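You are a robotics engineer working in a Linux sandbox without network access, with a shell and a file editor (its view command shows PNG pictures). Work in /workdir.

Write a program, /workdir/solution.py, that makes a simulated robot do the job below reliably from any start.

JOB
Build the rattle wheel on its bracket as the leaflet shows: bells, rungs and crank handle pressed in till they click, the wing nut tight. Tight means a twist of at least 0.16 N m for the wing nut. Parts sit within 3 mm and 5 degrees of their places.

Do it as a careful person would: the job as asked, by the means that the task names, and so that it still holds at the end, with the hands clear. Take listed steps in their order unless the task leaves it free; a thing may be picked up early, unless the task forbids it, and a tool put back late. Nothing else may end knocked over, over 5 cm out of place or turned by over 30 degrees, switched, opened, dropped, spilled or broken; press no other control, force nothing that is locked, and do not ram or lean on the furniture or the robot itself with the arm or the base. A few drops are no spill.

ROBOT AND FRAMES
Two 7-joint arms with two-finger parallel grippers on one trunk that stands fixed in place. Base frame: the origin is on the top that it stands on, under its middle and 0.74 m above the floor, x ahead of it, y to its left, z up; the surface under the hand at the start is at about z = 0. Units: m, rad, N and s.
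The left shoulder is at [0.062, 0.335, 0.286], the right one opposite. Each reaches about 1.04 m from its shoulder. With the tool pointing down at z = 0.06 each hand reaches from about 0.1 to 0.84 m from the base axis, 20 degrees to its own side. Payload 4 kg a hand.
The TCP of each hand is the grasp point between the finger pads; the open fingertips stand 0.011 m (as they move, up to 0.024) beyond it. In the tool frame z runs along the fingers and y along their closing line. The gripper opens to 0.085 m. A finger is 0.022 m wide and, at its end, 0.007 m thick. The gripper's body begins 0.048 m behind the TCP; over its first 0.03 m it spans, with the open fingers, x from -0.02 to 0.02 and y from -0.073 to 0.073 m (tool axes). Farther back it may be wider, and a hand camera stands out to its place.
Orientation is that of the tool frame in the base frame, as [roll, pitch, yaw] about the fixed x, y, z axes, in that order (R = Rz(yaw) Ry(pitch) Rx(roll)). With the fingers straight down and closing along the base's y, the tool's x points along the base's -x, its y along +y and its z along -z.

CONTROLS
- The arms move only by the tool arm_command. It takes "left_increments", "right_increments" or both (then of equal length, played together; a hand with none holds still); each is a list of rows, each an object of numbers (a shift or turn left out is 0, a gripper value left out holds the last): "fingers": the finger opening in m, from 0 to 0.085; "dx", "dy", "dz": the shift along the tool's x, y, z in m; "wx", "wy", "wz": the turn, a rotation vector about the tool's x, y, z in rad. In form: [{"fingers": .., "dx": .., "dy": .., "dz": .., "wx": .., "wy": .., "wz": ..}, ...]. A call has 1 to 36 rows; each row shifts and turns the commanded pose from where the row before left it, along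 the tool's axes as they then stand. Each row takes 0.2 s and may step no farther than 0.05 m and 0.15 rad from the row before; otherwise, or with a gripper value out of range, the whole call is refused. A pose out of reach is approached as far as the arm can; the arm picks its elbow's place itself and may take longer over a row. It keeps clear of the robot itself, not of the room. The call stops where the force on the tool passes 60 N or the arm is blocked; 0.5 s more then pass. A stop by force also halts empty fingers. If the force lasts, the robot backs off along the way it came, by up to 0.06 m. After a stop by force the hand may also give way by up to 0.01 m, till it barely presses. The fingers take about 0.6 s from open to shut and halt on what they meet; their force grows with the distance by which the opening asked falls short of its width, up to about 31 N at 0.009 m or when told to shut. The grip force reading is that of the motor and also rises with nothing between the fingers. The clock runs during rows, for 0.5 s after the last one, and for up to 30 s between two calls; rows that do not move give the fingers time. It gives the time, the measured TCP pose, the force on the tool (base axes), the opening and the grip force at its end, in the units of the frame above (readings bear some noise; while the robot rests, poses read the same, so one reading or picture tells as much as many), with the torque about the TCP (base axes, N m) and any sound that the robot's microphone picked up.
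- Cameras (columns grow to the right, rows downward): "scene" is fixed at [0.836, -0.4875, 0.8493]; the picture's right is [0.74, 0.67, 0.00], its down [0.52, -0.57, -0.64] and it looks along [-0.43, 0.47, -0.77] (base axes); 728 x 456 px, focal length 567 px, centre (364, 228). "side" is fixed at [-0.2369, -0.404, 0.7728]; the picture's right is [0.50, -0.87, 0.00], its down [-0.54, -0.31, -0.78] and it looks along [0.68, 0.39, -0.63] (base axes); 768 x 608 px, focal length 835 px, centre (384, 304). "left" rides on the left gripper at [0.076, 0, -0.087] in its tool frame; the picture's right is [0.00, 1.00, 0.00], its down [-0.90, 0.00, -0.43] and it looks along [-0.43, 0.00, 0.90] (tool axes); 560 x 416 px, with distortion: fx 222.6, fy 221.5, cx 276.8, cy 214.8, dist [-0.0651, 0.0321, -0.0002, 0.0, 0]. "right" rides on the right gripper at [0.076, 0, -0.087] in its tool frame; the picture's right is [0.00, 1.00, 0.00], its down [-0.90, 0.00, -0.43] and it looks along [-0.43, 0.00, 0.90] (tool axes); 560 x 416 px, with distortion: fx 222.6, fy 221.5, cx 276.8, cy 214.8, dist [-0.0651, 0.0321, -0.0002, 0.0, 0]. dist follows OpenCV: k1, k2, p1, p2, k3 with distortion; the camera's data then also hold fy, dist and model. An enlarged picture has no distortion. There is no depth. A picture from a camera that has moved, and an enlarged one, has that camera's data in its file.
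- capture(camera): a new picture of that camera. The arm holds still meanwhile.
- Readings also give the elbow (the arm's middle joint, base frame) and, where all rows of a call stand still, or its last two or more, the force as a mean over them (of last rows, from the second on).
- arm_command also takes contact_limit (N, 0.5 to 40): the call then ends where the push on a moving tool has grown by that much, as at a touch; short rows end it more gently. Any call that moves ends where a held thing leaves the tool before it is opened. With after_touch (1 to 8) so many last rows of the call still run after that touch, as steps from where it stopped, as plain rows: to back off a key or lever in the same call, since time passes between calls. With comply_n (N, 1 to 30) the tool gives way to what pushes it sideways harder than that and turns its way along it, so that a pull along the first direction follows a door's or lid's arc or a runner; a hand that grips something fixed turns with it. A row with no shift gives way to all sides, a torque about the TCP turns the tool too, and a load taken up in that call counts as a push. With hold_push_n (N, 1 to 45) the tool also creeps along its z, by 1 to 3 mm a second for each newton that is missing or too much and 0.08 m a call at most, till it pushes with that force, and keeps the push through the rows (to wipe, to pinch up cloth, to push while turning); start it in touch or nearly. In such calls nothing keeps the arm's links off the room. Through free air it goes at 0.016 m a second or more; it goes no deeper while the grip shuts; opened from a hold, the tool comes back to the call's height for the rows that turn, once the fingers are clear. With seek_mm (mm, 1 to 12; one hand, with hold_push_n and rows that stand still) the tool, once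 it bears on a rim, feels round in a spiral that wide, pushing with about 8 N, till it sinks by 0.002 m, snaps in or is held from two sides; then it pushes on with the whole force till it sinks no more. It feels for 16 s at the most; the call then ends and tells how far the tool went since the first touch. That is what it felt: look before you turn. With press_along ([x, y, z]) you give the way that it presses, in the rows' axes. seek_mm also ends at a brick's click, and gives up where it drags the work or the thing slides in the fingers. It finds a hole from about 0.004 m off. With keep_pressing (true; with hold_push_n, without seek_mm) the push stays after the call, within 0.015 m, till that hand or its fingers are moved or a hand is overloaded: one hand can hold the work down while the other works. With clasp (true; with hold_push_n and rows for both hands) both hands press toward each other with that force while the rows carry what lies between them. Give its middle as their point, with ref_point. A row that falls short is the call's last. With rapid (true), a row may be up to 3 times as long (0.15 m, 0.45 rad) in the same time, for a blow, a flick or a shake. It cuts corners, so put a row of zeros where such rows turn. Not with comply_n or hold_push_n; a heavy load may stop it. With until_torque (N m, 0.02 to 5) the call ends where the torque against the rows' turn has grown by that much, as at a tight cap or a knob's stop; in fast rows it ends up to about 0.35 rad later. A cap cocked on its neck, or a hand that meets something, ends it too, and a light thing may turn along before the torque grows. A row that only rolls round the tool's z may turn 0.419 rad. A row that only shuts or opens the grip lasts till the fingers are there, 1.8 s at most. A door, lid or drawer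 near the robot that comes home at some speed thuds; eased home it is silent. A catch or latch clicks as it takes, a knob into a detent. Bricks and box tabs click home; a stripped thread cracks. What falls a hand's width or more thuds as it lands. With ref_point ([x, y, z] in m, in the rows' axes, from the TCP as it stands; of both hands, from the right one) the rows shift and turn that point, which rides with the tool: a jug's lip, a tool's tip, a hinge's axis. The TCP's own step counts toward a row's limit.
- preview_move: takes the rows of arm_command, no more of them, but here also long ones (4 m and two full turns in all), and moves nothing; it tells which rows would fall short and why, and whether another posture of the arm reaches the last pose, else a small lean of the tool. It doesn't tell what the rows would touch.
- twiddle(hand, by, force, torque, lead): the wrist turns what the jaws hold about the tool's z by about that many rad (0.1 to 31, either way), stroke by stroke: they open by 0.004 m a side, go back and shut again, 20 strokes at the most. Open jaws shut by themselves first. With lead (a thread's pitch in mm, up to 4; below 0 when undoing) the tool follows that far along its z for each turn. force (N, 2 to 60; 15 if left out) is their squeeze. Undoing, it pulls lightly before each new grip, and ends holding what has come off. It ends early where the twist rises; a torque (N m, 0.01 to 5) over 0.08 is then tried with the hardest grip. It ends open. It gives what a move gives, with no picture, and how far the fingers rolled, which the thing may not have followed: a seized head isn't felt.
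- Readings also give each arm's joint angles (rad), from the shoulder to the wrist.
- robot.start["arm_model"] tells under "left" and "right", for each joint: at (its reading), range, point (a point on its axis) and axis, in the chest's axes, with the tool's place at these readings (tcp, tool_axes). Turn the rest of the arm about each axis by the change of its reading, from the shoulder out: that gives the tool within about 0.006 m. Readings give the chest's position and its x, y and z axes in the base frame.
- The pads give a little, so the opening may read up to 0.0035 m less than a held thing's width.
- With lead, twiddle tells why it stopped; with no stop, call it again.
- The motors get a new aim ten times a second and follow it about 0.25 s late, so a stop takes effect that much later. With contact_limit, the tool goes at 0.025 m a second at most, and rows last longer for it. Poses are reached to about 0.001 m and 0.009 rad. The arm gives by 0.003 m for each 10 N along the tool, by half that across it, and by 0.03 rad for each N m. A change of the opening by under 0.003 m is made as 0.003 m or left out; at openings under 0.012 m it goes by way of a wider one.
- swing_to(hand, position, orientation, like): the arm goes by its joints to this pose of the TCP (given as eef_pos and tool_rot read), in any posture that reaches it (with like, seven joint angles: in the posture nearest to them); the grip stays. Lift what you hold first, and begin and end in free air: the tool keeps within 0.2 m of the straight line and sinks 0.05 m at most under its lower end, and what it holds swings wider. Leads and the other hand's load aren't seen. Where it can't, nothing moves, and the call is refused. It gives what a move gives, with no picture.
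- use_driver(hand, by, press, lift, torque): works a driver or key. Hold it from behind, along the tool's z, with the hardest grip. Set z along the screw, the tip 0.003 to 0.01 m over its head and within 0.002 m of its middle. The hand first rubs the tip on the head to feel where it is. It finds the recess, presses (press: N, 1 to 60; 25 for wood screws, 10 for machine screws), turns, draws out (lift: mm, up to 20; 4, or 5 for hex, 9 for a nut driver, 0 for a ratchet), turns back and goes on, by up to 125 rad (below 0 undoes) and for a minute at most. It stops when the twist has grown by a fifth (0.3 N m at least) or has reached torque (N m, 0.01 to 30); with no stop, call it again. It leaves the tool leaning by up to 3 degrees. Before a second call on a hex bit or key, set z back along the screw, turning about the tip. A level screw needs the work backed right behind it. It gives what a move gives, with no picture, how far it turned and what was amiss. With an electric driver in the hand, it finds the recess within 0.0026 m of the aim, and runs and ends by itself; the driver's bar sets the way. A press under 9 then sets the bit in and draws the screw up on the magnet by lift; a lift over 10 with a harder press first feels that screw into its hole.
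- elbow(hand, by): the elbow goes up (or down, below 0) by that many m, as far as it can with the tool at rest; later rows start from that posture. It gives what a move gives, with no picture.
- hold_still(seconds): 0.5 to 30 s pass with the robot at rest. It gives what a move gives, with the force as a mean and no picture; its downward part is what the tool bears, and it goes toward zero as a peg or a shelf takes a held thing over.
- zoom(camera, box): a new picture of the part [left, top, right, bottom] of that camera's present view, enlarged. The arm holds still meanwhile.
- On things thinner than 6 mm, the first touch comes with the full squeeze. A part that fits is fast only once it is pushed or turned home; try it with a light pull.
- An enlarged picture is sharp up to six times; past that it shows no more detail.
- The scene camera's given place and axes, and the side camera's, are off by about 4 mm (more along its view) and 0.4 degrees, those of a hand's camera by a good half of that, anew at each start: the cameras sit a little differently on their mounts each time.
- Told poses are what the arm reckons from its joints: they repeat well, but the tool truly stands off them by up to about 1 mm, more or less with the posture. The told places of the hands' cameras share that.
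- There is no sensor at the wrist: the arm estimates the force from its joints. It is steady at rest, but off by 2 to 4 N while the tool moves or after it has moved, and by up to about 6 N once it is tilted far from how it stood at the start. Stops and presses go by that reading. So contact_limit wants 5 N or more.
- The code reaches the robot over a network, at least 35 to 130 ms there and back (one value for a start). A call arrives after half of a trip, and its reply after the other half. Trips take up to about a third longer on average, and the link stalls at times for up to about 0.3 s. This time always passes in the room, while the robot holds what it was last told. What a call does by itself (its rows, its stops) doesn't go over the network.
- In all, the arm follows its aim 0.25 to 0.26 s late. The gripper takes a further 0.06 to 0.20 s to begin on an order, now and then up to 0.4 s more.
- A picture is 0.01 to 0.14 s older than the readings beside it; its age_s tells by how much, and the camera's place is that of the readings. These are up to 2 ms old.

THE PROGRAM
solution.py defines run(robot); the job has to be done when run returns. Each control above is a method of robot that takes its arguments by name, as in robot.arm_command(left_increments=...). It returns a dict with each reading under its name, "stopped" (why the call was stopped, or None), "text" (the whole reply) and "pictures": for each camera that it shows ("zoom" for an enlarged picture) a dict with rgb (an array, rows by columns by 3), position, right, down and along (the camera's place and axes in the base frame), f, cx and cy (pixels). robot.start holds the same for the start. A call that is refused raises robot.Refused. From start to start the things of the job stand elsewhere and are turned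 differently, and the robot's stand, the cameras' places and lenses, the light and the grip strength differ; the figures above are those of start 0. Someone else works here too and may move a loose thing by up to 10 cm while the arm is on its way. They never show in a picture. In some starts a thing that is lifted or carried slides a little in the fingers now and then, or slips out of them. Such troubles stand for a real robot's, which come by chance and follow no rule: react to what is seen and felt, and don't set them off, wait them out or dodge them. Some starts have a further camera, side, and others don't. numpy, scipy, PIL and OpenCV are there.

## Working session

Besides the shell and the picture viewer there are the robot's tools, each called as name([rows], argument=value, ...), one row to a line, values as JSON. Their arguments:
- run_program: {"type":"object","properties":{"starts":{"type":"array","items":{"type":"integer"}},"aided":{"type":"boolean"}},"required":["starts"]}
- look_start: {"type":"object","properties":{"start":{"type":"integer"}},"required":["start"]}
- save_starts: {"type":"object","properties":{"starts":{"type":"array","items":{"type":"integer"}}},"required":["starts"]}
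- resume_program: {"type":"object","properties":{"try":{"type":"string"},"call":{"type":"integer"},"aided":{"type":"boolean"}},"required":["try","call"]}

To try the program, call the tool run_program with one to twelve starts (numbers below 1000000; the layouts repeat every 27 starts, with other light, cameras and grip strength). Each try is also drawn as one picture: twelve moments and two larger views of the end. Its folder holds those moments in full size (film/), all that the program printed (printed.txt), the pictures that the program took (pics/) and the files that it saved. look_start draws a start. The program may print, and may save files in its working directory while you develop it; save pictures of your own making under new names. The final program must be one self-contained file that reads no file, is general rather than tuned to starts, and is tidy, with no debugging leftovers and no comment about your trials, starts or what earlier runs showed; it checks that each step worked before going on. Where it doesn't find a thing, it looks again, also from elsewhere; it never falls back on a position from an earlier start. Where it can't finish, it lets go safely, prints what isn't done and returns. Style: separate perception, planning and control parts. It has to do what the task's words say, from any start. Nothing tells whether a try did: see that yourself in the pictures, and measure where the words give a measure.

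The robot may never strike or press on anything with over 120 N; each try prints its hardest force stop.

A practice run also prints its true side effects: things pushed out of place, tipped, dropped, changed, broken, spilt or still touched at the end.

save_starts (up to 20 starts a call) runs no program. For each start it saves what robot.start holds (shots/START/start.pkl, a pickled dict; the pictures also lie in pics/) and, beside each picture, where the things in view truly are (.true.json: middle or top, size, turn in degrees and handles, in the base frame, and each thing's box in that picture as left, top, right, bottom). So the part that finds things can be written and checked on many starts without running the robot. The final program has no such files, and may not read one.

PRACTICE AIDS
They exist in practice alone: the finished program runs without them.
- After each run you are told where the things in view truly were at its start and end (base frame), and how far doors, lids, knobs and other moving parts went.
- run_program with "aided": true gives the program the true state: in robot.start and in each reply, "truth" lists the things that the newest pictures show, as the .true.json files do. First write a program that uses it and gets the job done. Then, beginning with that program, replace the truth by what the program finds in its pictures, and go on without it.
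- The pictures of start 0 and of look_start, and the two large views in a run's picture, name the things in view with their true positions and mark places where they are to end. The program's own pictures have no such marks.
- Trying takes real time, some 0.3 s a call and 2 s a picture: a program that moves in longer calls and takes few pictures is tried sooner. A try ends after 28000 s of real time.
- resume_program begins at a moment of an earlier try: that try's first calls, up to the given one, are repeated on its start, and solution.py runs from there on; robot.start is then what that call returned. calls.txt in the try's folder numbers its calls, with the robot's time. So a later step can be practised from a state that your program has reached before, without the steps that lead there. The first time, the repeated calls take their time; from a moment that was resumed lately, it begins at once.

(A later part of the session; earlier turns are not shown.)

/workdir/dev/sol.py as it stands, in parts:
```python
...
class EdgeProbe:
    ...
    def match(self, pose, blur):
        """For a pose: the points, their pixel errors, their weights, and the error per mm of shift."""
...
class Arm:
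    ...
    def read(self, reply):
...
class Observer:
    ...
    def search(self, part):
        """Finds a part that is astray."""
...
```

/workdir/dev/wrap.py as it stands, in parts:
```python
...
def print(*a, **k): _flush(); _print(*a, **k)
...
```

run_program(starts=[28,29,31,32,35,36], aided=true)

```text
start 28: the program ran to its end; ended at 727 s after 512 calls; force stops 0; side effects: none; picture: runs/030_start28/film.png
truly, at the start (base frame, m): axle spacer middle [0.528, -0.113, 0.027], turned -85.0 degrees; hub disc middle [0.275, -0.054, 0.029], turned 89.0 degrees; cover disc middle [0.298, 0.133, 0.013], turned 84.0 degrees; nylon washer middle [0.577, -0.109, 0.029], turned -85.0 degrees; spool rung middle [0.519, -0.013, 0.037], turned -85.0 degrees; spool rung middle [0.514, 0.036, 0.037], turned -85.0 degrees; spool rung middle [0.569, -0.009, 0.037], turned -85.0 degrees; spool rung middle [0.564, 0.041, 0.037], turned -85.0 degrees; spool rung middle [0.618, -0.005, 0.037], turned -85.0 degrees; spool rung middle [0.614, 0.045, 0.037], turned -85.0 degrees; brass bell middle [0.523, -0.063, 0.034], turned -85.0 degrees; brass bell middle [0.573, -0.059, 0.034], turned -85.0 degrees; crank handle middle [0.623, -0.054, 0.035], turned -85.0 degrees; wing nut middle [0.627, -0.104, 0.03], turned 85.0 degrees; rattle wheel leaflet middle [0.438, 0.326, 0.133], turned -5.0 degrees; parts holder middle [0.571, -0.034, 0.016], turned 5.0 degrees
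truly, at the end (base frame, m): axle spacer middle [0.4, 0.015, 0.023], turned -73.0 degrees; hub disc middle [0.4, 0.015, 0.059], turned 1.0 degrees; cover disc middle [0.4, 0.015, 0.101], turned 1.0 degrees; nylon washer middle [0.4, 0.015, 0.117], turned -60.0 degrees; spool rung middle [0.377, 0.053, 0.066], turned -148.0 degrees; spool rung middle [0.422, -0.023, 0.066], turned -149.0 degrees; spool rung middle [0.421, 0.053, 0.066], turned -134.0 degrees; spool rung middle [0.356, 0.014, 0.066], turned -150.0 degrees; spool rung middle [0.444, 0.016, 0.066], turned -135.0 degrees; spool rung middle [0.378, -0.024, 0.066], turned 172.0 degrees; brass bell middle [0.377, 0.001, 0.056], turned -137.0 degrees; brass bell middle [0.422, 0.028, 0.056], turned -146.0 degrees; crank handle middle [0.437, 0.037, 0.113], turned -75.0 degrees; wing nut middle [0.4, 0.015, 0.13], turned 105.0 degrees; rattle wheel leaflet middle [0.438, 0.326, 0.133], turned -5.0 degrees
cwd /workdir/runs/030_start28
rung 5 pressed in: the rung missed its place

['== done wheel left as shown call 511 left 0 t 723.4 real 859']

start 29: the program ran to its end; ended at 703 s after 465 calls; force stops 0; side effects: none; picture: runs/030_start29/film.png
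truly, at the start (base frame, m): axle spacer middle [0.494, -0.121, 0.027], turned -96.0 degrees; hub disc middle [0.26, -0.124, 0.029], turned -57.0 degrees; cover disc middle [0.211, 0.036, 0.013], turned 93.0 degrees; nylon washer middle [0.544, -0.126, 0.029], turned -96.0 degrees; spool rung middle [0.505, -0.022, 0.037], turned -96.0 degrees; spool rung middle [0.51, 0.028, 0.037], turned -96.0 degrees; spool rung middle [0.554, -0.027, 0.037], turned -96.0 degrees; spool rung middle [0.56, 0.023, 0.037], turned -96.0 degrees; spool rung middle [0.604, -0.032, 0.037], turned -96.0 degrees; spool rung middle [0.609, 0.017, 0.037], turned -96.0 degrees; brass bell middle [0.499, -0.071, 0.034], turned -96.0 degrees; brass bell middle [0.549, -0.077, 0.034], turned -96.0 degrees; crank handle middle [0.599, -0.082, 0.035], turned -96.0 degrees; wing nut middle [0.594, -0.132, 0.03], turned 74.0 degrees; rattle wheel leaflet middle [0.462, 0.324, 0.133], turned -3.0 degrees; parts holder middle [0.552, -0.052, 0.016], turned -6.0 degrees
truly, at the end (base frame, m): axle spacer middle [0.4, 0.014, 0.023], turned -122.0 degrees; hub disc middle [0.4, 0.015, 0.059], turned 180.0 degrees; cover disc middle [0.4, 0.015, 0.101], turned 1.0 degrees; nylon washer middle [0.4, 0.015, 0.117], turned -75.0 degrees; spool rung middle [0.421, -0.023, 0.066], turned 149.0 degrees; spool rung middle [0.378, 0.053, 0.066], turned 135.0 degrees; spool rung middle [0.444, 0.015, 0.066], turned 166.0 degrees; spool rung middle [0.356, 0.015, 0.066], turned 150.0 degrees; spool rung middle [0.422, 0.053, 0.066], turned 106.0 degrees; spool rung middle [0.377, -0.023, 0.066], turned 99.0 degrees; brass bell middle [0.422, 0.028, 0.056], turned 48.0 degrees; brass bell middle [0.377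, 0.002, 0.056], turned -154.0 degrees; crank handle middle [0.437, 0.037, 0.113], turned -75.0 degrees; wing nut middle [0.4, 0.015, 0.13], turned 90.0 degrees; rattle wheel leaflet middle [0.462, 0.324, 0.133], turned -3.0 degrees
cwd /workdir/runs/030_start29
NO SIDE CAMERA
finding the things: the holder did not show clearly

['== done wheel left as shown call 464 left 0 t 698.9 real 800']

start 31: the program ran to its end; ended at 742 s after 489 calls; force stops 0; side effects: none; picture: runs/030_start31/film.png
truly, at the start (base frame, m): axle spacer middle [0.608, 0.027, 0.027], turned 96.0 degrees; hub disc middle [0.808, 0.091, 0.029], turned -88.0 degrees; cover disc middle [0.883, -0.093, 0.013], turned 153.0 degrees; nylon washer middle [0.558, 0.022, 0.029], turned 96.0 degrees; spool rung middle [0.617, -0.073, 0.037], turned 96.0 degrees; spool rung middle [0.622, -0.123, 0.037], turned 96.0 degrees; spool rung middle [0.568, -0.078, 0.037], turned 96.0 degrees; spool rung middle [0.572, -0.128, 0.037], turned 96.0 degrees; spool rung middle [0.518, -0.083, 0.037], turned 96.0 degrees; spool rung middle [0.523, -0.133, 0.037], turned 96.0 degrees; brass bell middle [0.612, -0.023, 0.034], turned 96.0 degrees; brass bell middle [0.563, -0.028, 0.034], turned 96.0 degrees; crank handle middle [0.513, -0.033, 0.035], turned 96.0 degrees; wing nut middle [0.508, 0.017, 0.03], turned -94.0 degrees; parts holder middle [0.565, -0.053, 0.016], turned -174.0 degrees; rattle wheel leaflet middle [0.684, -0.314, 0.133], turned 175.0 degrees
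truly, at the end (base frame, m): axle spacer middle [0.7, -0.015, 0.023], turned 45.0 degrees; hub disc middle [0.7, -0.015, 0.059], turned 0.0 degrees; cover disc middle [0.7, -0.015, 0.101], turned 180.0 degrees; nylon washer middle [0.7, -0.015, 0.117], turned 103.0 degrees; spool rung middle [0.678, -0.053, 0.066], turned 101.0 degrees; spool rung middle [0.656, -0.015, 0.066], turned 91.0 degrees; spool rung middle [0.722, 0.023, 0.066], turned 106.0 degrees; spool rung middle [0.722, -0.053, 0.066], turned 105.0 degrees; spool rung middle [0.678, 0.023, 0.066], turned 17.0 degrees; spool rung middle [0.744, -0.015, 0.066], turned 46.0 degrees; brass bell middle [0.723, -0.002, 0.056], turned -28.0 degrees; brass bell middle [0.677, -0.028, 0.056], turned 31.0 degrees; crank handle middle [0.662, -0.037, 0.113], turned 45.0 degrees; wing nut middle [0.7, -0.015, 0.13], turned -120.0 degrees
cwd /workdir/runs/030_start31
NO SIDE CAMERA
finding the things: the holder did not show clearly

['== done wheel left as shown call 488 left 0 t 737.4 real 821']

start 32: the program ran to its end; ended at 647 s after 475 calls; force stops 0; side effects: none; picture: runs/030_start32/film.png
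truly, at the start (base frame, m): axle spacer middle [0.532, -0.207, 0.027], turned -65.0 degrees; hub disc middle [0.321, -0.188, 0.029], turned -6.0 degrees; cover disc middle [0.286, 0.055, 0.013], turned 105.0 degrees; nylon washer middle [0.577, -0.187, 0.029], turned -65.0 degrees; spool rung middle [0.49, -0.116, 0.037], turned -65.0 degrees; spool rung middle [0.469, -0.071, 0.037], turned -65.0 degrees; spool rung middle [0.536, -0.096, 0.037], turned -65.0 degrees; spool rung middle [0.515, -0.05, 0.037], turned -65.0 degrees; spool rung middle [0.581, -0.075, 0.037], turned -65.0 degrees; spool rung middle [0.56, -0.029, 0.037], turned -65.0 degrees; brass bell middle [0.511, -0.162, 0.034], turned -65.0 degrees; brass bell middle [0.556, -0.141, 0.034], turned -65.0 degrees; crank handle middle [0.602, -0.12, 0.035], turned -65.0 degrees; wing nut middle [0.623, -0.166, 0.03], turned 105.0 degrees; rattle wheel leaflet middle [0.505, 0.325, 0.133], turned -2.0 degrees; parts holder middle [0.546, -0.118, 0.016], turned 25.0 degrees
truly, at the end (base frame, m): axle spacer middle [0.4, 0.015, 0.023], turned -57.0 degrees; hub disc middle [0.4, 0.015, 0.059], turned -179.0 degrees; cover disc middle [0.4, 0.015, 0.101], turned 0.0 degrees; nylon washer middle [0.4, 0.015, 0.117], turned -61.0 degrees; spool rung middle [0.422, -0.023, 0.066], turned 167.0 degrees; spool rung middle [0.377, 0.053, 0.066], turned 44.0 degrees; spool rung middle [0.421, 0.053, 0.066], turned 166.0 degrees; spool rung middle [0.444, 0.015, 0.066], turned 92.0 degrees; spool rung middle [0.378, -0.024, 0.066], turned 122.0 degrees; spool rung middle [0.356, 0.014, 0.066], turned 109.0 degrees; brass bell middle [0.422, 0.028, 0.056], turned 88.0 degrees; brass bell middle [0.377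, 0.001, 0.056], turned 75.0 degrees; crank handle middle [0.438, 0.037, 0.113], turned -61.0 degrees; wing nut middle [0.4, 0.015, 0.13], turned 120.0 degrees; rattle wheel leaflet middle [0.505, 0.325, 0.133], turned -2.0 degrees
cwd /workdir/runs/030_start32

['== done wheel left as shown call 474 left 0 t 642.6 real 768']

start 35: the program ran to its end; ended at 1000 s after 482 calls; force stops 0; side effects: none; picture: runs/030_start35/film.png
truly, at the start (base frame, m): axle spacer middle [0.474, -0.119, 0.027], turned -108.0 degrees; hub disc middle [0.189, -0.134, 0.029], turned -103.0 degrees; cover disc middle [0.184, 0.06, 0.013], turned 102.0 degrees; nylon washer middle [0.522, -0.134, 0.029], turned -108.0 degrees; spool rung middle [0.505, -0.024, 0.037], turned -108.0 degrees; spool rung middle [0.52, 0.024, 0.037], turned -108.0 degrees; spool rung middle [0.553, -0.039, 0.037], turned -108.0 degrees; spool rung middle [0.568, 0.009, 0.037], turned -108.0 degrees; spool rung middle [0.6, -0.054, 0.037], turned -108.0 degrees; spool rung middle [0.616, -0.007, 0.037], turned -108.0 degrees; brass bell middle [0.49, -0.071, 0.034], turned -108.0 degrees; brass bell middle [0.537, -0.086, 0.034], turned -108.0 degrees; crank handle middle [0.585, -0.102, 0.035], turned -108.0 degrees; wing nut middle [0.57, -0.149, 0.03], turned 62.0 degrees; rattle wheel leaflet middle [0.528, 0.255, 0.133], turned 18.0 degrees; parts holder middle [0.545, -0.063, 0.016], turned -18.0 degrees
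truly, at the end (base frame, m): axle spacer middle [0.4, 0.015, 0.023], turned -174.0 degrees; hub disc middle [0.4, 0.015, 0.059], turned 31.0 degrees; cover disc middle [0.184, 0.06, 0.013], turned 102.0 degrees; nylon washer middle [0.522, -0.134, 0.029], turned -108.0 degrees; spool rung middle [0.438, -0.006, 0.066], turned -3.0 degrees; spool rung middle [0.361, 0.036, 0.066], turned 3.0 degrees; spool rung middle [0.437, 0.038, 0.066], turned -4.0 degrees; spool rung middle [0.362, -0.008, 0.066], turned -9.0 degrees; spool rung middle [0.399, 0.059, 0.066], turned 58.0 degrees; spool rung middle [0.616, -0.007, 0.037], turned -108.0 degrees; brass bell middle [0.412, 0.038, 0.056], turned 73.0 degrees; brass bell middle [0.387, -0.008, 0.056], turned 63.0 degrees; crank handle middle [0.585, -0.102, 0.035], turned -108.0 degrees; wing nut middle [0.57, -0.149, 0.03], turned 62.0 degrees; parts holder middle [0.545, -0.063, 0.016], turned -18.0 degrees; rattle wheel leaflet middle [0.527, 0.257, 0.133], turned 18.0 degrees
    fit hub disc pic[147] (401.0 14.5 30.0 y60.9 l0.0) sup 0.88 n1017 d[ 0.1 -0.3  0.6  0.   0.   0. ]
n: the rung missed its place
rung 5 pressed in: the rung missed its place
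rung 5 pressed in: the left arm did not get where it was sent
rung 5 pressed in: the left arm did not get where it was sent
Traceback (most recent call last):
TypeError: can't multiply sequence by non-int of type 'numpy.bool'

['== done rung 4 pressed in call 270 left 8 t 399.7 real 525']

start 36: the program ran to its end; ended at 710 s after 529 calls; force stops 0; side effects: none; picture: runs/030_start36/film.png
truly, at the start (base frame, m): axle spacer middle [0.482, -0.055, 0.027], turned -95.0 degrees; hub disc middle [0.313, -0.111, 0.029], turned -69.0 degrees; cover disc middle [0.192, 0.079, 0.013], turned -2.0 degrees; nylon washer middle [0.532, -0.06, 0.029], turned -95.0 degrees; spool rung middle [0.492, 0.044, 0.037], turned -95.0 degrees; spool rung middle [0.496, 0.094, 0.037], turned -95.0 degrees; spool rung middle [0.541, 0.04, 0.037], turned -95.0 degrees; spool rung middle [0.546, 0.089, 0.037], turned -95.0 degrees; spool rung middle [0.591, 0.035, 0.037], turned -95.0 degrees; spool rung middle [0.596, 0.085, 0.037], turned -95.0 degrees; brass bell middle [0.487, -0.005, 0.034], turned -95.0 degrees; brass bell middle [0.537, -0.01, 0.034], turned -95.0 degrees; crank handle middle [0.587, -0.015, 0.035], turned -95.0 degrees; wing nut middle [0.582, -0.065, 0.03], turned 75.0 degrees; rattle wheel leaflet middle [0.445, 0.303, 0.133], turned 2.0 degrees; parts holder middle [0.539, 0.015, 0.016], turned -5.0 degrees
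truly, at the end (base frame, m): axle spacer middle [0.4, 0.015, 0.023], turned -67.0 degrees; hub disc middle [0.4, 0.015, 0.059], turned 0.0 degrees; cover disc middle [0.4, 0.015, 0.101], turned 1.0 degrees; nylon washer middle [0.4, 0.015, 0.117], turned -105.0 degrees; spool rung middle [0.422, -0.024, 0.066], turned -62.0 degrees; spool rung middle [0.378, 0.053, 0.066], turned -58.0 degrees; spool rung middle [0.444, 0.015, 0.066], turned -18.0 degrees; spool rung middle [0.356, 0.014, 0.066], turned -61.0 degrees; spool rung middle [0.378, -0.024, 0.066], turned -92.0 degrees; spool rung middle [0.422, 0.053, 0.066], turned -92.0 degrees; brass bell middle [0.377, 0.002, 0.056], turned -91.0 degrees; brass bell middle [0.422, 0.028, 0.056], turned 35.0 degrees; crank handle middle [0.437, 0.037, 0.113], turned -58.0 degrees; wing nut middle [0.4, 0.015, 0.13], turned 120.0 degrees; rattle wheel leaflet middle [0.445, 0.303, 0.133], turned 2.0 degrees
cwd /workdir/runs/030_start36
bell 2 pressed in: the bell missed its place

['== done wheel left as shown call 528 left 0 t 706.1 real 857']
```

```bash
cd /workdir; grep -v '^    \|^  #' runs/030_start35/out.txt | cut -c1-150; grep -n 'missed' runs/030_start{28,36,35}/out.txt | cut -c1-100
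```

```text
cwd /workdir/runs/030_start35
NO SIDE CAMERA
finding the things: the holder did not show clearly
== done finding the things call 30 left 16 t 88.7 real 132
== done spacer on the axle call 46 left 15 t 111.0 real 156
== done hub disc on the axle call 65 left 14 t 137.8 real 186
== done bell 1 pressed in call 86 left 13 t 162.5 real 219
== done bell 2 pressed in call 119 left 12 t 207.1 real 272
== done rung 1 pressed in call 141 left 11 t 233.5 real 304
== done rung 2 pressed in call 160 left 10 t 254.0 real 328
== done rung 3 pressed in call 189 left 9 t 286.0 real 369
rung 4 pressed in: the rung missed its place
== done rung 4 pressed in call 270 left 8 t 399.7 real 525
rung 5 pressed in: the rung missed its place
rung 5 pressed in: the left arm did not get where it was sent
rung 5 pressed in: the left arm did not get where it was sent
Traceback (most recent call last):
  File "solution.py", line 2597, in run
  File "solution.py", line 2448, in run
  File "solution.py", line 2057, in work
  File "solution.py", line 2365, in mount_rung
  File "solution.py", line 2347, in press_in
  File "solution.py", line 2293, in set_in
  File "solution.py", line 1892, in fetch
  File "solution.py", line 1998, in rescue
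TypeError: can't multiply sequence by non-int of type 'numpy.bool'
runs/030_start28/out.txt:310:rung 5 pressed in: the rung missed its place
runs/030_start36/out.txt:151:bell 2 pressed in: the bell missed its place
runs/030_start35/out.txt:286:rung 4 pressed in: the rung missed its place
runs/030_start35/out.txt:379:rung 5 pressed in: the rung missed its place
```

```bash
cd /workdir; for r in 030_start28 030_start36; do n=$(grep -n 'missed' runs/$r/out.txt | head -1 | cut -d: -f1); sed -n "$((n-42)),$((n-15))p" runs/$r/out.txt | sed -e 's/stopped in row \([0-9]*\) ([a-z]* hand): the force on the tool changed.*now l/TOUCH\1/' -e 's/ q3 [-0-9.]* q5 [-0-9.]*//' | grep -v locate.hol | cut -c1-150; echo; done
```

```text
== done rung 4 pressed in call 217 left 8 t 298.6 real 374
    plan_transfer cost 0.47 right pick (614.5 45.0 72.8 h95 t0.0) place (429.5 -17.6 101.6 h102 t0.0) w12
  #218 302s r (471.2 -59.4 236.4 h74 t12.1) n9  F[-0.3, 0.7, -1.4] Tz0.02 g85.3 q7 0.88  
      true wheel hub 100
    locate cover disc pic[82] (299.1 133.9 0.0 y53.9 l0.0) sup 0.93 n156 d[ 0.7 -0.1  0.   0.   0.  -0.1]
    fit hub disc pic[85] (401.2 15.4 30.2 y99.8 l0.0) sup 0.91 n1018 d[-0.2 -1.1  1.1  0.   0.  -1.9]
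    plan_transfer cost 0.46 right pick (614.5 45.0 72.8 h80 t0.0) place (429.3 -18.4 102.5 h100 t0.0) w12
  #223 305s r (615.0 45.1 117.2 h80 t0.1) n7  F[-0.8, -0.2, 0.9] Tz0.07 g23.6 q7 0.82  
    locate rung pic[86] (614.7 45.4 4.5 y4.8 l0.0) sup 0.98 n183 d[0.3 0.3 0.  0.  0.  0. ]
  #225 306s r (614.4 44.7 98.7 h80 t0.1) n3  F[-0.6, -0.3, 0.8] Tz0.10 g23.6 q7 0.82  
  #226 308s r (614.4 44.9 72.7 h80 t-0.3) n6 contact=8 F[-0.4, -0.2, 2.4] Tz0.19 g23.6 q7 0.82  
  #227 309s r (614.4 44.9 73.0 h80 t-0.3) n1  F[-0.2, -0.2, 2.8] Tz0.15 g12.0 q7 0.82  
    fit rung pic[87] (614.5 46.7 1.9 y4.8 l4.2) sup 0.63 n280 d[ 0.4  1.4 -2.6  4.1 -1.1  0. ]
      in hand, expected (614.2 45.3 4.5 y4.8 l0.0)
      truth spool rung [614.  45.  37.] yaw -85.0 tilt 0
  #229 314s r (429.1 -18.3 120.9 h99 t-0.7) n18  F[-0.2, -0.2, 1.0] Tz-0.05 g12.0 q7 0.99  
    fit rung pic[88] (428.3 -17.1 54.9 y24.4 l3.9) sup 0.83 n250 d[0.  0.1 2.6 0.  0.  0. ] best of 6, first 0.75
    fit hub disc pic[89] (400.3 14.8 29.4 y99.8 l0.0) sup 0.87 n832 d[-0.5 -0.2  0.3  0.   0.   0. ]
  #232 315s r (428.8 -19.0 108.5 h100 t-0.3) n2  F[0.0, -0.3, 1.3] Tz0.09 g12.0 q7 1.00  
  #233 316s r (429.4 -18.3 102.7 h100 t-0.3) n4 contact=8 F[-0.6, -0.5, 1.4] Tz-0.01 g12.0 q7 1.00 TOUCH4 
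      true wheel hub 101
    fit rung pic[90] (429.0 -16.8 39.2 y24.9 l4.1) sup 0.69 n252 d[-0.1 -0.  -0.   0.   0.   0. ] best of 6, first 0.66
  #235 318s r (431.5 -17.9 102.7 h100 t0.1) n4  F[-2.2, 0.9, 7.7] Tz0.04 g12.0 q7 1.00  
  #236 320s r (427.9 -18.3 102.3 h100 t-0.2) n4  F[-1.1, -0.5, 7.7] Tz-0.03 g12.0 q7 0.99  
  #237 321s r (431.0 -16.2 102.2 h100 t-0.2) n4  F[-1.3, 0.3, 7.9] Tz0.06 g12.0 q7 0.99  
  #238 322s r (428.3 -19.9 102.7 h100 t0.0) n4  F[-0.4, 0.9, 7.1] Tz-0.03 g12.0 q7 0.99  
  #239 324s r (429.2 -17.3 102.6 h100 t-0.3) n4  F[-0.9, -1.5, 7.5] Tz0.06 g12.0 q7 0.99  

  #83 131s l (374.7 20.8 94.1 h-15 t0.2) n2  F[-1.3, 0.6, 4.5] Tz-0.06 g0.0 q7 -0.00  
  #84 132s l (375.3 21.6 105.5 h-15 t0.1) n3  F[0.4, 0.9, -1.2] Tz-0.09 g0.0 q7 -0.02  
== done bell 1 pressed in call 84 left 13 t 131.8 real 179
    plan_transfer cost 1.76 left pick (537.5 -10.9 56.8 h-50 t-10.0) place (426.4 8.0 79.0 h-14 t-10.0) w20 0.9s
  #85 137s l (469.6 65.5 237.0 h-90 t12.0) n19  F[-0.1, -0.8, 1.9] Tz-0.14 g84.9 q7 1.39  
    locate cover disc pic[33] (191.5 78.7 0.0 y28.3 l0.0) sup 0.91 n143 d[-2.8  3.3  0.   0.   0.   0.3]
    fit hub disc pic[36] (400.6 14.4 30.2 y166.2 l0.0) sup 0.94 n627 d[-0.7  0.5  0.4  0.   0.   0.7]
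    plan_transfer cost 1.68 left pick (536.9 -11.1 56.8 h-95 t-10.0) place (426.7 8.0 78.9 h-14 t-10.0) w20 1.2s
  #90 140s l (536.4 -18.9 99.8 h-95 t-10.2) n6  F[0.4, 0.8, 0.1] Tz-0.01 g32.4 q7 1.14  
    locate bell pic[37] (537.0 -9.6 20.1 y-5.3 l0.0) sup 0.76 n258 d[-0.   0.6  0.   0.   0.   0. ]
  #92 142s l (536.5 -15.2 82.3 h-95 t-10.1) n3  F[-0.1, 0.2, 1.9] Tz0.00 g32.4 q7 1.15  
  #93 143s l (536.6 -11.1 57.1 h-95 t-10.1) n6 contact=8 F[0.4, 0.6, 1.2] Tz0.07 g32.4 q7 1.15  
  #94 144s l (536.7 -10.9 57.1 h-95 t-10.1) n1  F[0.5, 0.6, 1.3] Tz0.07 g20.0 q7 1.15  
    fit bell pic[38] (536.8 -10.2 20.7 y-5.3 l1.4) sup 0.79 n250 d[-0.  -0.3  0.7 -1.4  0.   0. ]
      in hand, expected (536.9 -9.9 20.1 y-5.3 l0.0)
      truth brass bell [537. -10.  34.] yaw -95.0 tilt 0
  #96 149s l (426.7 8.1 98.2 h-14 t-10.2) n22  F[1.2, 0.3, 0.4] Tz0.02 g20.0 q7 0.04  
    fit bell pic[39] (426.0 8.4 61.9 y76.1 l1.3) sup 0.75 n250 d[ 0.  -0.1  0.1  0.   0.   0. ] best of 6, first 0.75
    fit hub disc pic[40] (400.4 14.7 29.8 y166.4 l0.0) sup 0.90 n332 d[-0.4  0.3  0.1  0.   0.   0.1]
  #99 151s l (426.7 7.8 90.6 h-14 t-10.0) n2  F[-0.1, 0.0, -0.5] Tz-0.07 g20.0 q7 0.04  
  #100 152s l (427.1 7.8 86.3 h-14 t-10.0) n4 contact=8 F[-0.1, 0.1, 0.2] Tz0.02 g20.0 q7 0.04 TOUCH4i 
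    fit bell pic[41] (426.4 7.9 50.0 y76.6 l1.4) sup 0.75 n250 d[ 0.  -0.   0.1  0.   0.   0. ] best of 6, first 0.75
  #102 154s l (429.1 8.2 86.9 h-14 t-10.1) n4  F[-2.1, 1.3, 10.5] Tz0.05 g20.0 q7 0.04  
  #103 155s l (424.9 8.2 86.8 h-14 t-10.0) n4  F[-2.6, 1.7, 8.9] Tz-0.14 g20.0 q7 0.04  
  #104 156s l (428.2 10.1 86.5 h-14 t-10.0) n4  F[-1.6, 0.3, 8.8] Tz0.07 g20.0 q7 0.04  
  #105 158s l (426.2 6.1 86.4 h-14 t-9.9) n4  F[-0.2, 0.1, 9.5] Tz-0.03 g20.0 q7 0.04  
  #106 159s l (426.2 9.7 86.7 h-14 t-9.9) n4  F[-0.5, 0.4, 9.3] Tz-0.03 g20.0 q7 0.04  
```

```bash
cd /workdir; cat > dev/hops.py <<'EOF'
import sys,re,glob
for d in sys.argv[1:]:
  for f in sorted(glob.glob(f'/workdir/runs/{d}*/out.txt')):
    out=[]; hops=0; tilt=''
    L=open(f).read().split('\n')
    for i,l in enumerate(L):
        m=re.match(r'  #\d+ \d+s (\w) \((\S+) (\S+) (\S+) h(\S+) t(\S+)\) n(\d+)  F\[(\S+), (\S+), (\S+)\]',l)
        if m and m[7]=='4' and re.match(r'  #.*(n4  F|contact=8)|    fit (bell|rung|crank)',L[i-1]) and 'g0.0' not in l and float(m[4])<150: hops+=1; tilt=m[1]+'%.0f'%float(m[6])
        if l.startswith('== done') or 'missed' in l:
            if re.search('bell|rung \d|crank',l): out.append('%s%s:%d%s'%(re.search('bell|rung|crank',l)[0][0],'!' if 'missed' in l else '',hops,'('+tilt+')' if hops else ''))
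            hops=0
    print(f.split('/')[-2],' '.join(out))
EOF
python dev/hops.py 028 030 021; n=151; sed -n "$((n-14)),$((n+1))p" runs/030_start36/out.txt | cut -c1-75; sed -n "$((n+2)),$((n+60))p" runs/030_start36/out.txt | grep -v 'locate\|^  #.*g8[45]' | sed -e 's/stopped in row \([0-9]*\) ([a-z]* hand): the force on the tool changed.*now l/TOUCH\1/' -e 's/ q3 [-0-9.]* q5 [-0-9.]*//' | cut -c1-140 | head -36
```

```text
028_start3 b:0 b:0 r:0 r:0 r:0 r:0 r:0 r:0 c:0
028_start7 b:0 b:0 r:0 r:0 r:0 r:0 r:0 r:0
030_start28 b:0 b:0 r:0 r:0 r:0 r:0 r!:18(r0) r:0 r:0 c:0
030_start29 b:0 b:0 r:0 r:0 r:0 r:0 r:0 r:0 c:0
030_start31 b:0 b:0 r:0 r:0 r:0 r:0 r:0 r:0 c:0
030_start32 b:0 b:0 r:0 r:0 r:0 r:0 r:0 r:0 c:0
030_start35 b:0 b:0 r:0 r:0 r:0 r!:18(l0) r:0 r!:18(l-1)
030_start36 b:0 b!:18(l-10) b:0 r:0 r:0 r:0 r:0 r:0 r:0 c:0
021_start10 b:0 b:0 r:0 r:0 r:0 r:0 r:0 r:0 c:0
021_start11 b:0
021_start3 b:0
021_start5 b:0 b:4(r-10) r:0 r:0 r:0 r:0 r:0 r:0
021_start6 b:0 b:0 r:0 r:0 r:0 r:0 r:0 r:0 c:0
021_start7 b:0 b:0 r:0 r:0 r:0 r:0 r:0 r:0
021_start8 b:0 b:0 r:0 r:0 r:0 r:0 r:0 r:0
021_start9 
  #107 160s l (428.6 6.4 86.4 h-14 t-10.1) n4  F[-1.4, 1.6, 7.9] Tz-0.03 g2
  #108 162s l (430.5 9.9 86.4 h-13 t-10.0) n4  F[-1.5, 1.7, 7.5] Tz-0.03 g2
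  #109 163s l (424.3 6.2 86.2 h-14 t-9.9) n4  F[-1.3, 1.9, 7.9] Tz-0.02 g20
  #110 164s l (426.7 11.3 86.3 h-14 t-10.1) n4  F[-3.1, 1.4, 8.0] Tz0.02 g2
  #111 166s l (427.5 3.7 85.6 h-14 t-9.9) n4  F[-0.5, 1.5, 6.5] Tz-0.06 g20
  #112 167s l (423.7 9.6 85.5 h-14 t-10.0) n4  F[-1.5, 1.9, 8.3] Tz0.05 g20
  #113 169s l (429.7 6.4 85.5 h-14 t-10.0) n4  F[-1.2, 1.5, 7.6] Tz0.00 g20
  #114 170s l (430.9 8.5 85.2 h-14 t-10.0) n4  F[0.0, 1.5, 6.1] Tz-0.03 g20
  #115 171s l (424.3 8.1 85.4 h-14 t-9.9) n4  F[0.0, 1.9, 7.5] Tz0.13 g20.0
  #116 173s l (429.0 11.2 85.2 h-14 t-10.1) n4  F[-0.9, 1.5, 5.8] Tz-0.07 g
  #117 174s l (425.3 4.8 85.1 h-14 t-10.0) n4  F[-1.4, 0.0, 7.5] Tz-0.01 g2
  #118 175s l (424.9 10.9 84.9 h-14 t-10.0) n4  F[-1.4, 1.0, 7.6] Tz0.02 g2
  #119 177s l (428.7 4.8 84.7 h-13 t-10.1) n4  F[-2.4, 2.0, 6.2] Tz0.10 g20
  #120 178s l (426.8 8.2 89.7 h-14 t-10.0) n2  F[-1.3, 0.2, 0.6] Tz-0.02 g2
bell 2 pressed in: the bell missed its place
  #121 182s l (313.2 -111.6 51.0 h-60 t-10.3) n16  F[-0.7, 0.5, 0.1] Tz-0.1
  #122 184s l (313.8 -111.4 35.3 h-60 t-10.3) n5 contact=7 F[-0.3, 0.8, 1.7] Tz-0.05 g20.0 q7 0.34 TOUCH5i 
  #123 184s l (313.9 -111.5 36.4 h-60 t-10.3) n1  F[-0.1, 0.9, 0.5] Tz0.01 g20.0 q7 0.34  
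  #124 185s l (313.9 -111.6 36.4 h-60 t-10.3) n1  F[-0.2, 0.9, 0.6] Tz0.00 g32.0 q7 0.34  
  #125 187s l (316.2 -115.8 72.2 h-60 t-10.3) n5  F[-0.1, 0.5, 1.3] Tz-0.20 g32.0 q7 0.32  
  #126 188s l (316.3 -116.0 99.9 h-60 t-10.3) n3  F[0.7, 0.7, 0.2] Tz-0.11 g32.0 q7 0.30  
    fit hub disc pic[45] (399.8 15.0 30.0 y166.5 l0.0) sup 0.93 n623 d[0.3 0.1 0.2 0.  0.  0.1]
    leads [[304.0, -114.0, 8.0], [218.0, -162.0, 8.0], [490.0, -119.0, 8.0], [171.0, -85.0, 8.0], [177.0, 103.0, 17.0], [531.0, -59.0, 38.0]
    find_part bell pic[46, 47, 48] at [ 313. -111.   14.] -> (313.5 -111.0 0.3 y-5.4 l0.5) sup 0.86 n235 ev 6.3 17.1s
      truth brass bell [ 313. -111.   14.] yaw -60.0 tilt 0
    plan_transfer cost 1.36 left pick (314.2 -111.6 36.7 h-51 t-10.0) place (426.0 8.7 78.7 h-14 t-10.0) w20 1.0s
    fit hub disc pic[52] (399.9 15.0 29.7 y166.4 l0.0) sup 0.94 n624 d[ 0.2  0.1 -0.1  0.   0.  -0. ]
    plan_transfer cost 1.45 left pick (314.0 -111.8 36.7 h-66 t-10.0) place (426.0 8.7 78.3 h-14 t-10.0) w20 1.1s
  #143 222s l (317.1 -120.0 81.3 h-65 t-9.9) n9  F[0.4, -0.8, 1.2] Tz-0.05 g32.0 q7 0.44  
  #145 224s l (315.6 -115.3 63.0 h-65 t-10.0) n3  F[0.8, -0.8, 1.9] Tz0.01 g32.0 q7 0.47  
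  #146 225s l (313.3 -110.9 36.8 h-65 t-10.0) n6 contact=8 F[-0.6, 0.6, 1.4] Tz-0.02 g32.0 q7 0.48  
  #147 227s l (313.4 -111.2 37.2 h-66 t-10.1) n1  F[-0.8, 0.5, 1.7] Tz-0.19 g20.0 q7 0.48  
    fit bell pic[54] (313.3 -110.8 0.5 y-5.5 l1.3) sup 0.82 n254 d[ 0.1 -0.3  0.5 -1.1 -0.6 -0. ]
      in hand, expected (313.2 -110.5 -0.0 y-5.5 l0.0)
      truth brass bell [ 313. -111.   14.] yaw -60.0 tilt 0
  #149 231s l (426.1 8.9 97.3 h-14 t-9.9) n18  F[0.5, 0.3, 0.7] Tz-0.08 g20.0 q7 0.08  
    fit bell pic[55] (426.0 9.0 60.7 y46.3 l1.5) sup 0.76 n254 d[ 0.1 -0.1  0.2  0.   0.   0. ] best of 6, first 0.76
    fit hub disc pic[56] (399.5 15.2 30.0 y166.4 l0.0) sup 0.91 n320 d[ 0.6  0.   0.3  0.   0.  -0. ]
  #152 232s l (426.0 8.4 90.7 h-14 t-9.9) n2  F[0.1, 0.9, 0.4] Tz0.02 g20.0 q7 0.09  
  #153 233s l (426.1 8.4 90.8 h-14 t-9.9) n2  F[0.1, 0.9, 0.4] Tz0.03 g20.0 q7 0.09  
  #154 234s l (426.2 8.6 80.3 h-14 t-10.0) n4 contact=8 F[-0.8, 0.7, 6.8] Tz0.03 g20.0 q7 0.10  
  #155 236s l (426.1 8.5 80.1 h-14 t-10.2) n2  F[-1.7, 1.4, 14.0] Tz0.04 g20.0 q7 0.10  
  #156 236s l (425.9 8.6 80.0 h-14 t-10.1) n2  F[-1.3, 0.8, 15.3] Tz0.03 g20.0 q7 0.10  
  #157 237s l (425.9 8.6 80.1 h-14 t-10.2) n1  F[0.0, 0.3, 6.6] Tz0.00 g20.0 q7 0.10  
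  #158 239s l (426.0 8.6 80.2 h-14 t-10.3) n1  F[0.3, 0.1, 0.3] Tz-0.03 g32.4 q7 0.09  
  #159 240s l (426.0 8.7 102.0 h-14 t-10.2) n4  F[0.0, 0.4, 0.3] Tz-0.05 g32.4 q7 0.07  
  #160 244s l (424.8 8.7 104.2 h-12 t-0.2) n15  F[-0.3, 1.0, -0.3] Tz-0.11 g0.0 q7 0.07  
    fit hub disc pic[57] (400.0 15.1 29.9 y166.1 l0.0) sup 0.86 n348 d[ 0.1  0.   0.1  0.   0.  -0.3]
  #162 245s l (425.5 8.9 99.6 h-12 t-0.2) n2  F[-0.6, 0.1, 0.1] Tz-0.06 g0.0 q7 0.07  
  #163 247s l (426.1 8.4 94.9 h-12 t-0.2) n3 contact=8 F[-0.7, -0.3, 1.9] Tz0.04 g0.0 q7 0.07 TOUCH3i 
  #164 248s l (425.8 8.3 94.7 h-12 t0.0) n2  F[-0.4, 0.2, 7.7] Tz0.06 g0.0 q7 0.07  
  #165 249s l (426.1 8.6 94.4 h-12 t0.2) n2  F[-1.1, 0.0, 15.4] Tz0.04 g0.0 q7 0.08  /workdir/dev/hops.py:10: SyntaxWarning: invalid escape sequence '\d'
  if re.search('bell|rung \d|crank',l): out.append('%s%s:%d%s'%(re.search('bell|rung|crank',l)[0][0],'!' if 'missed' in l else '',hops,'('+tilt+')' if hops else ''))
```

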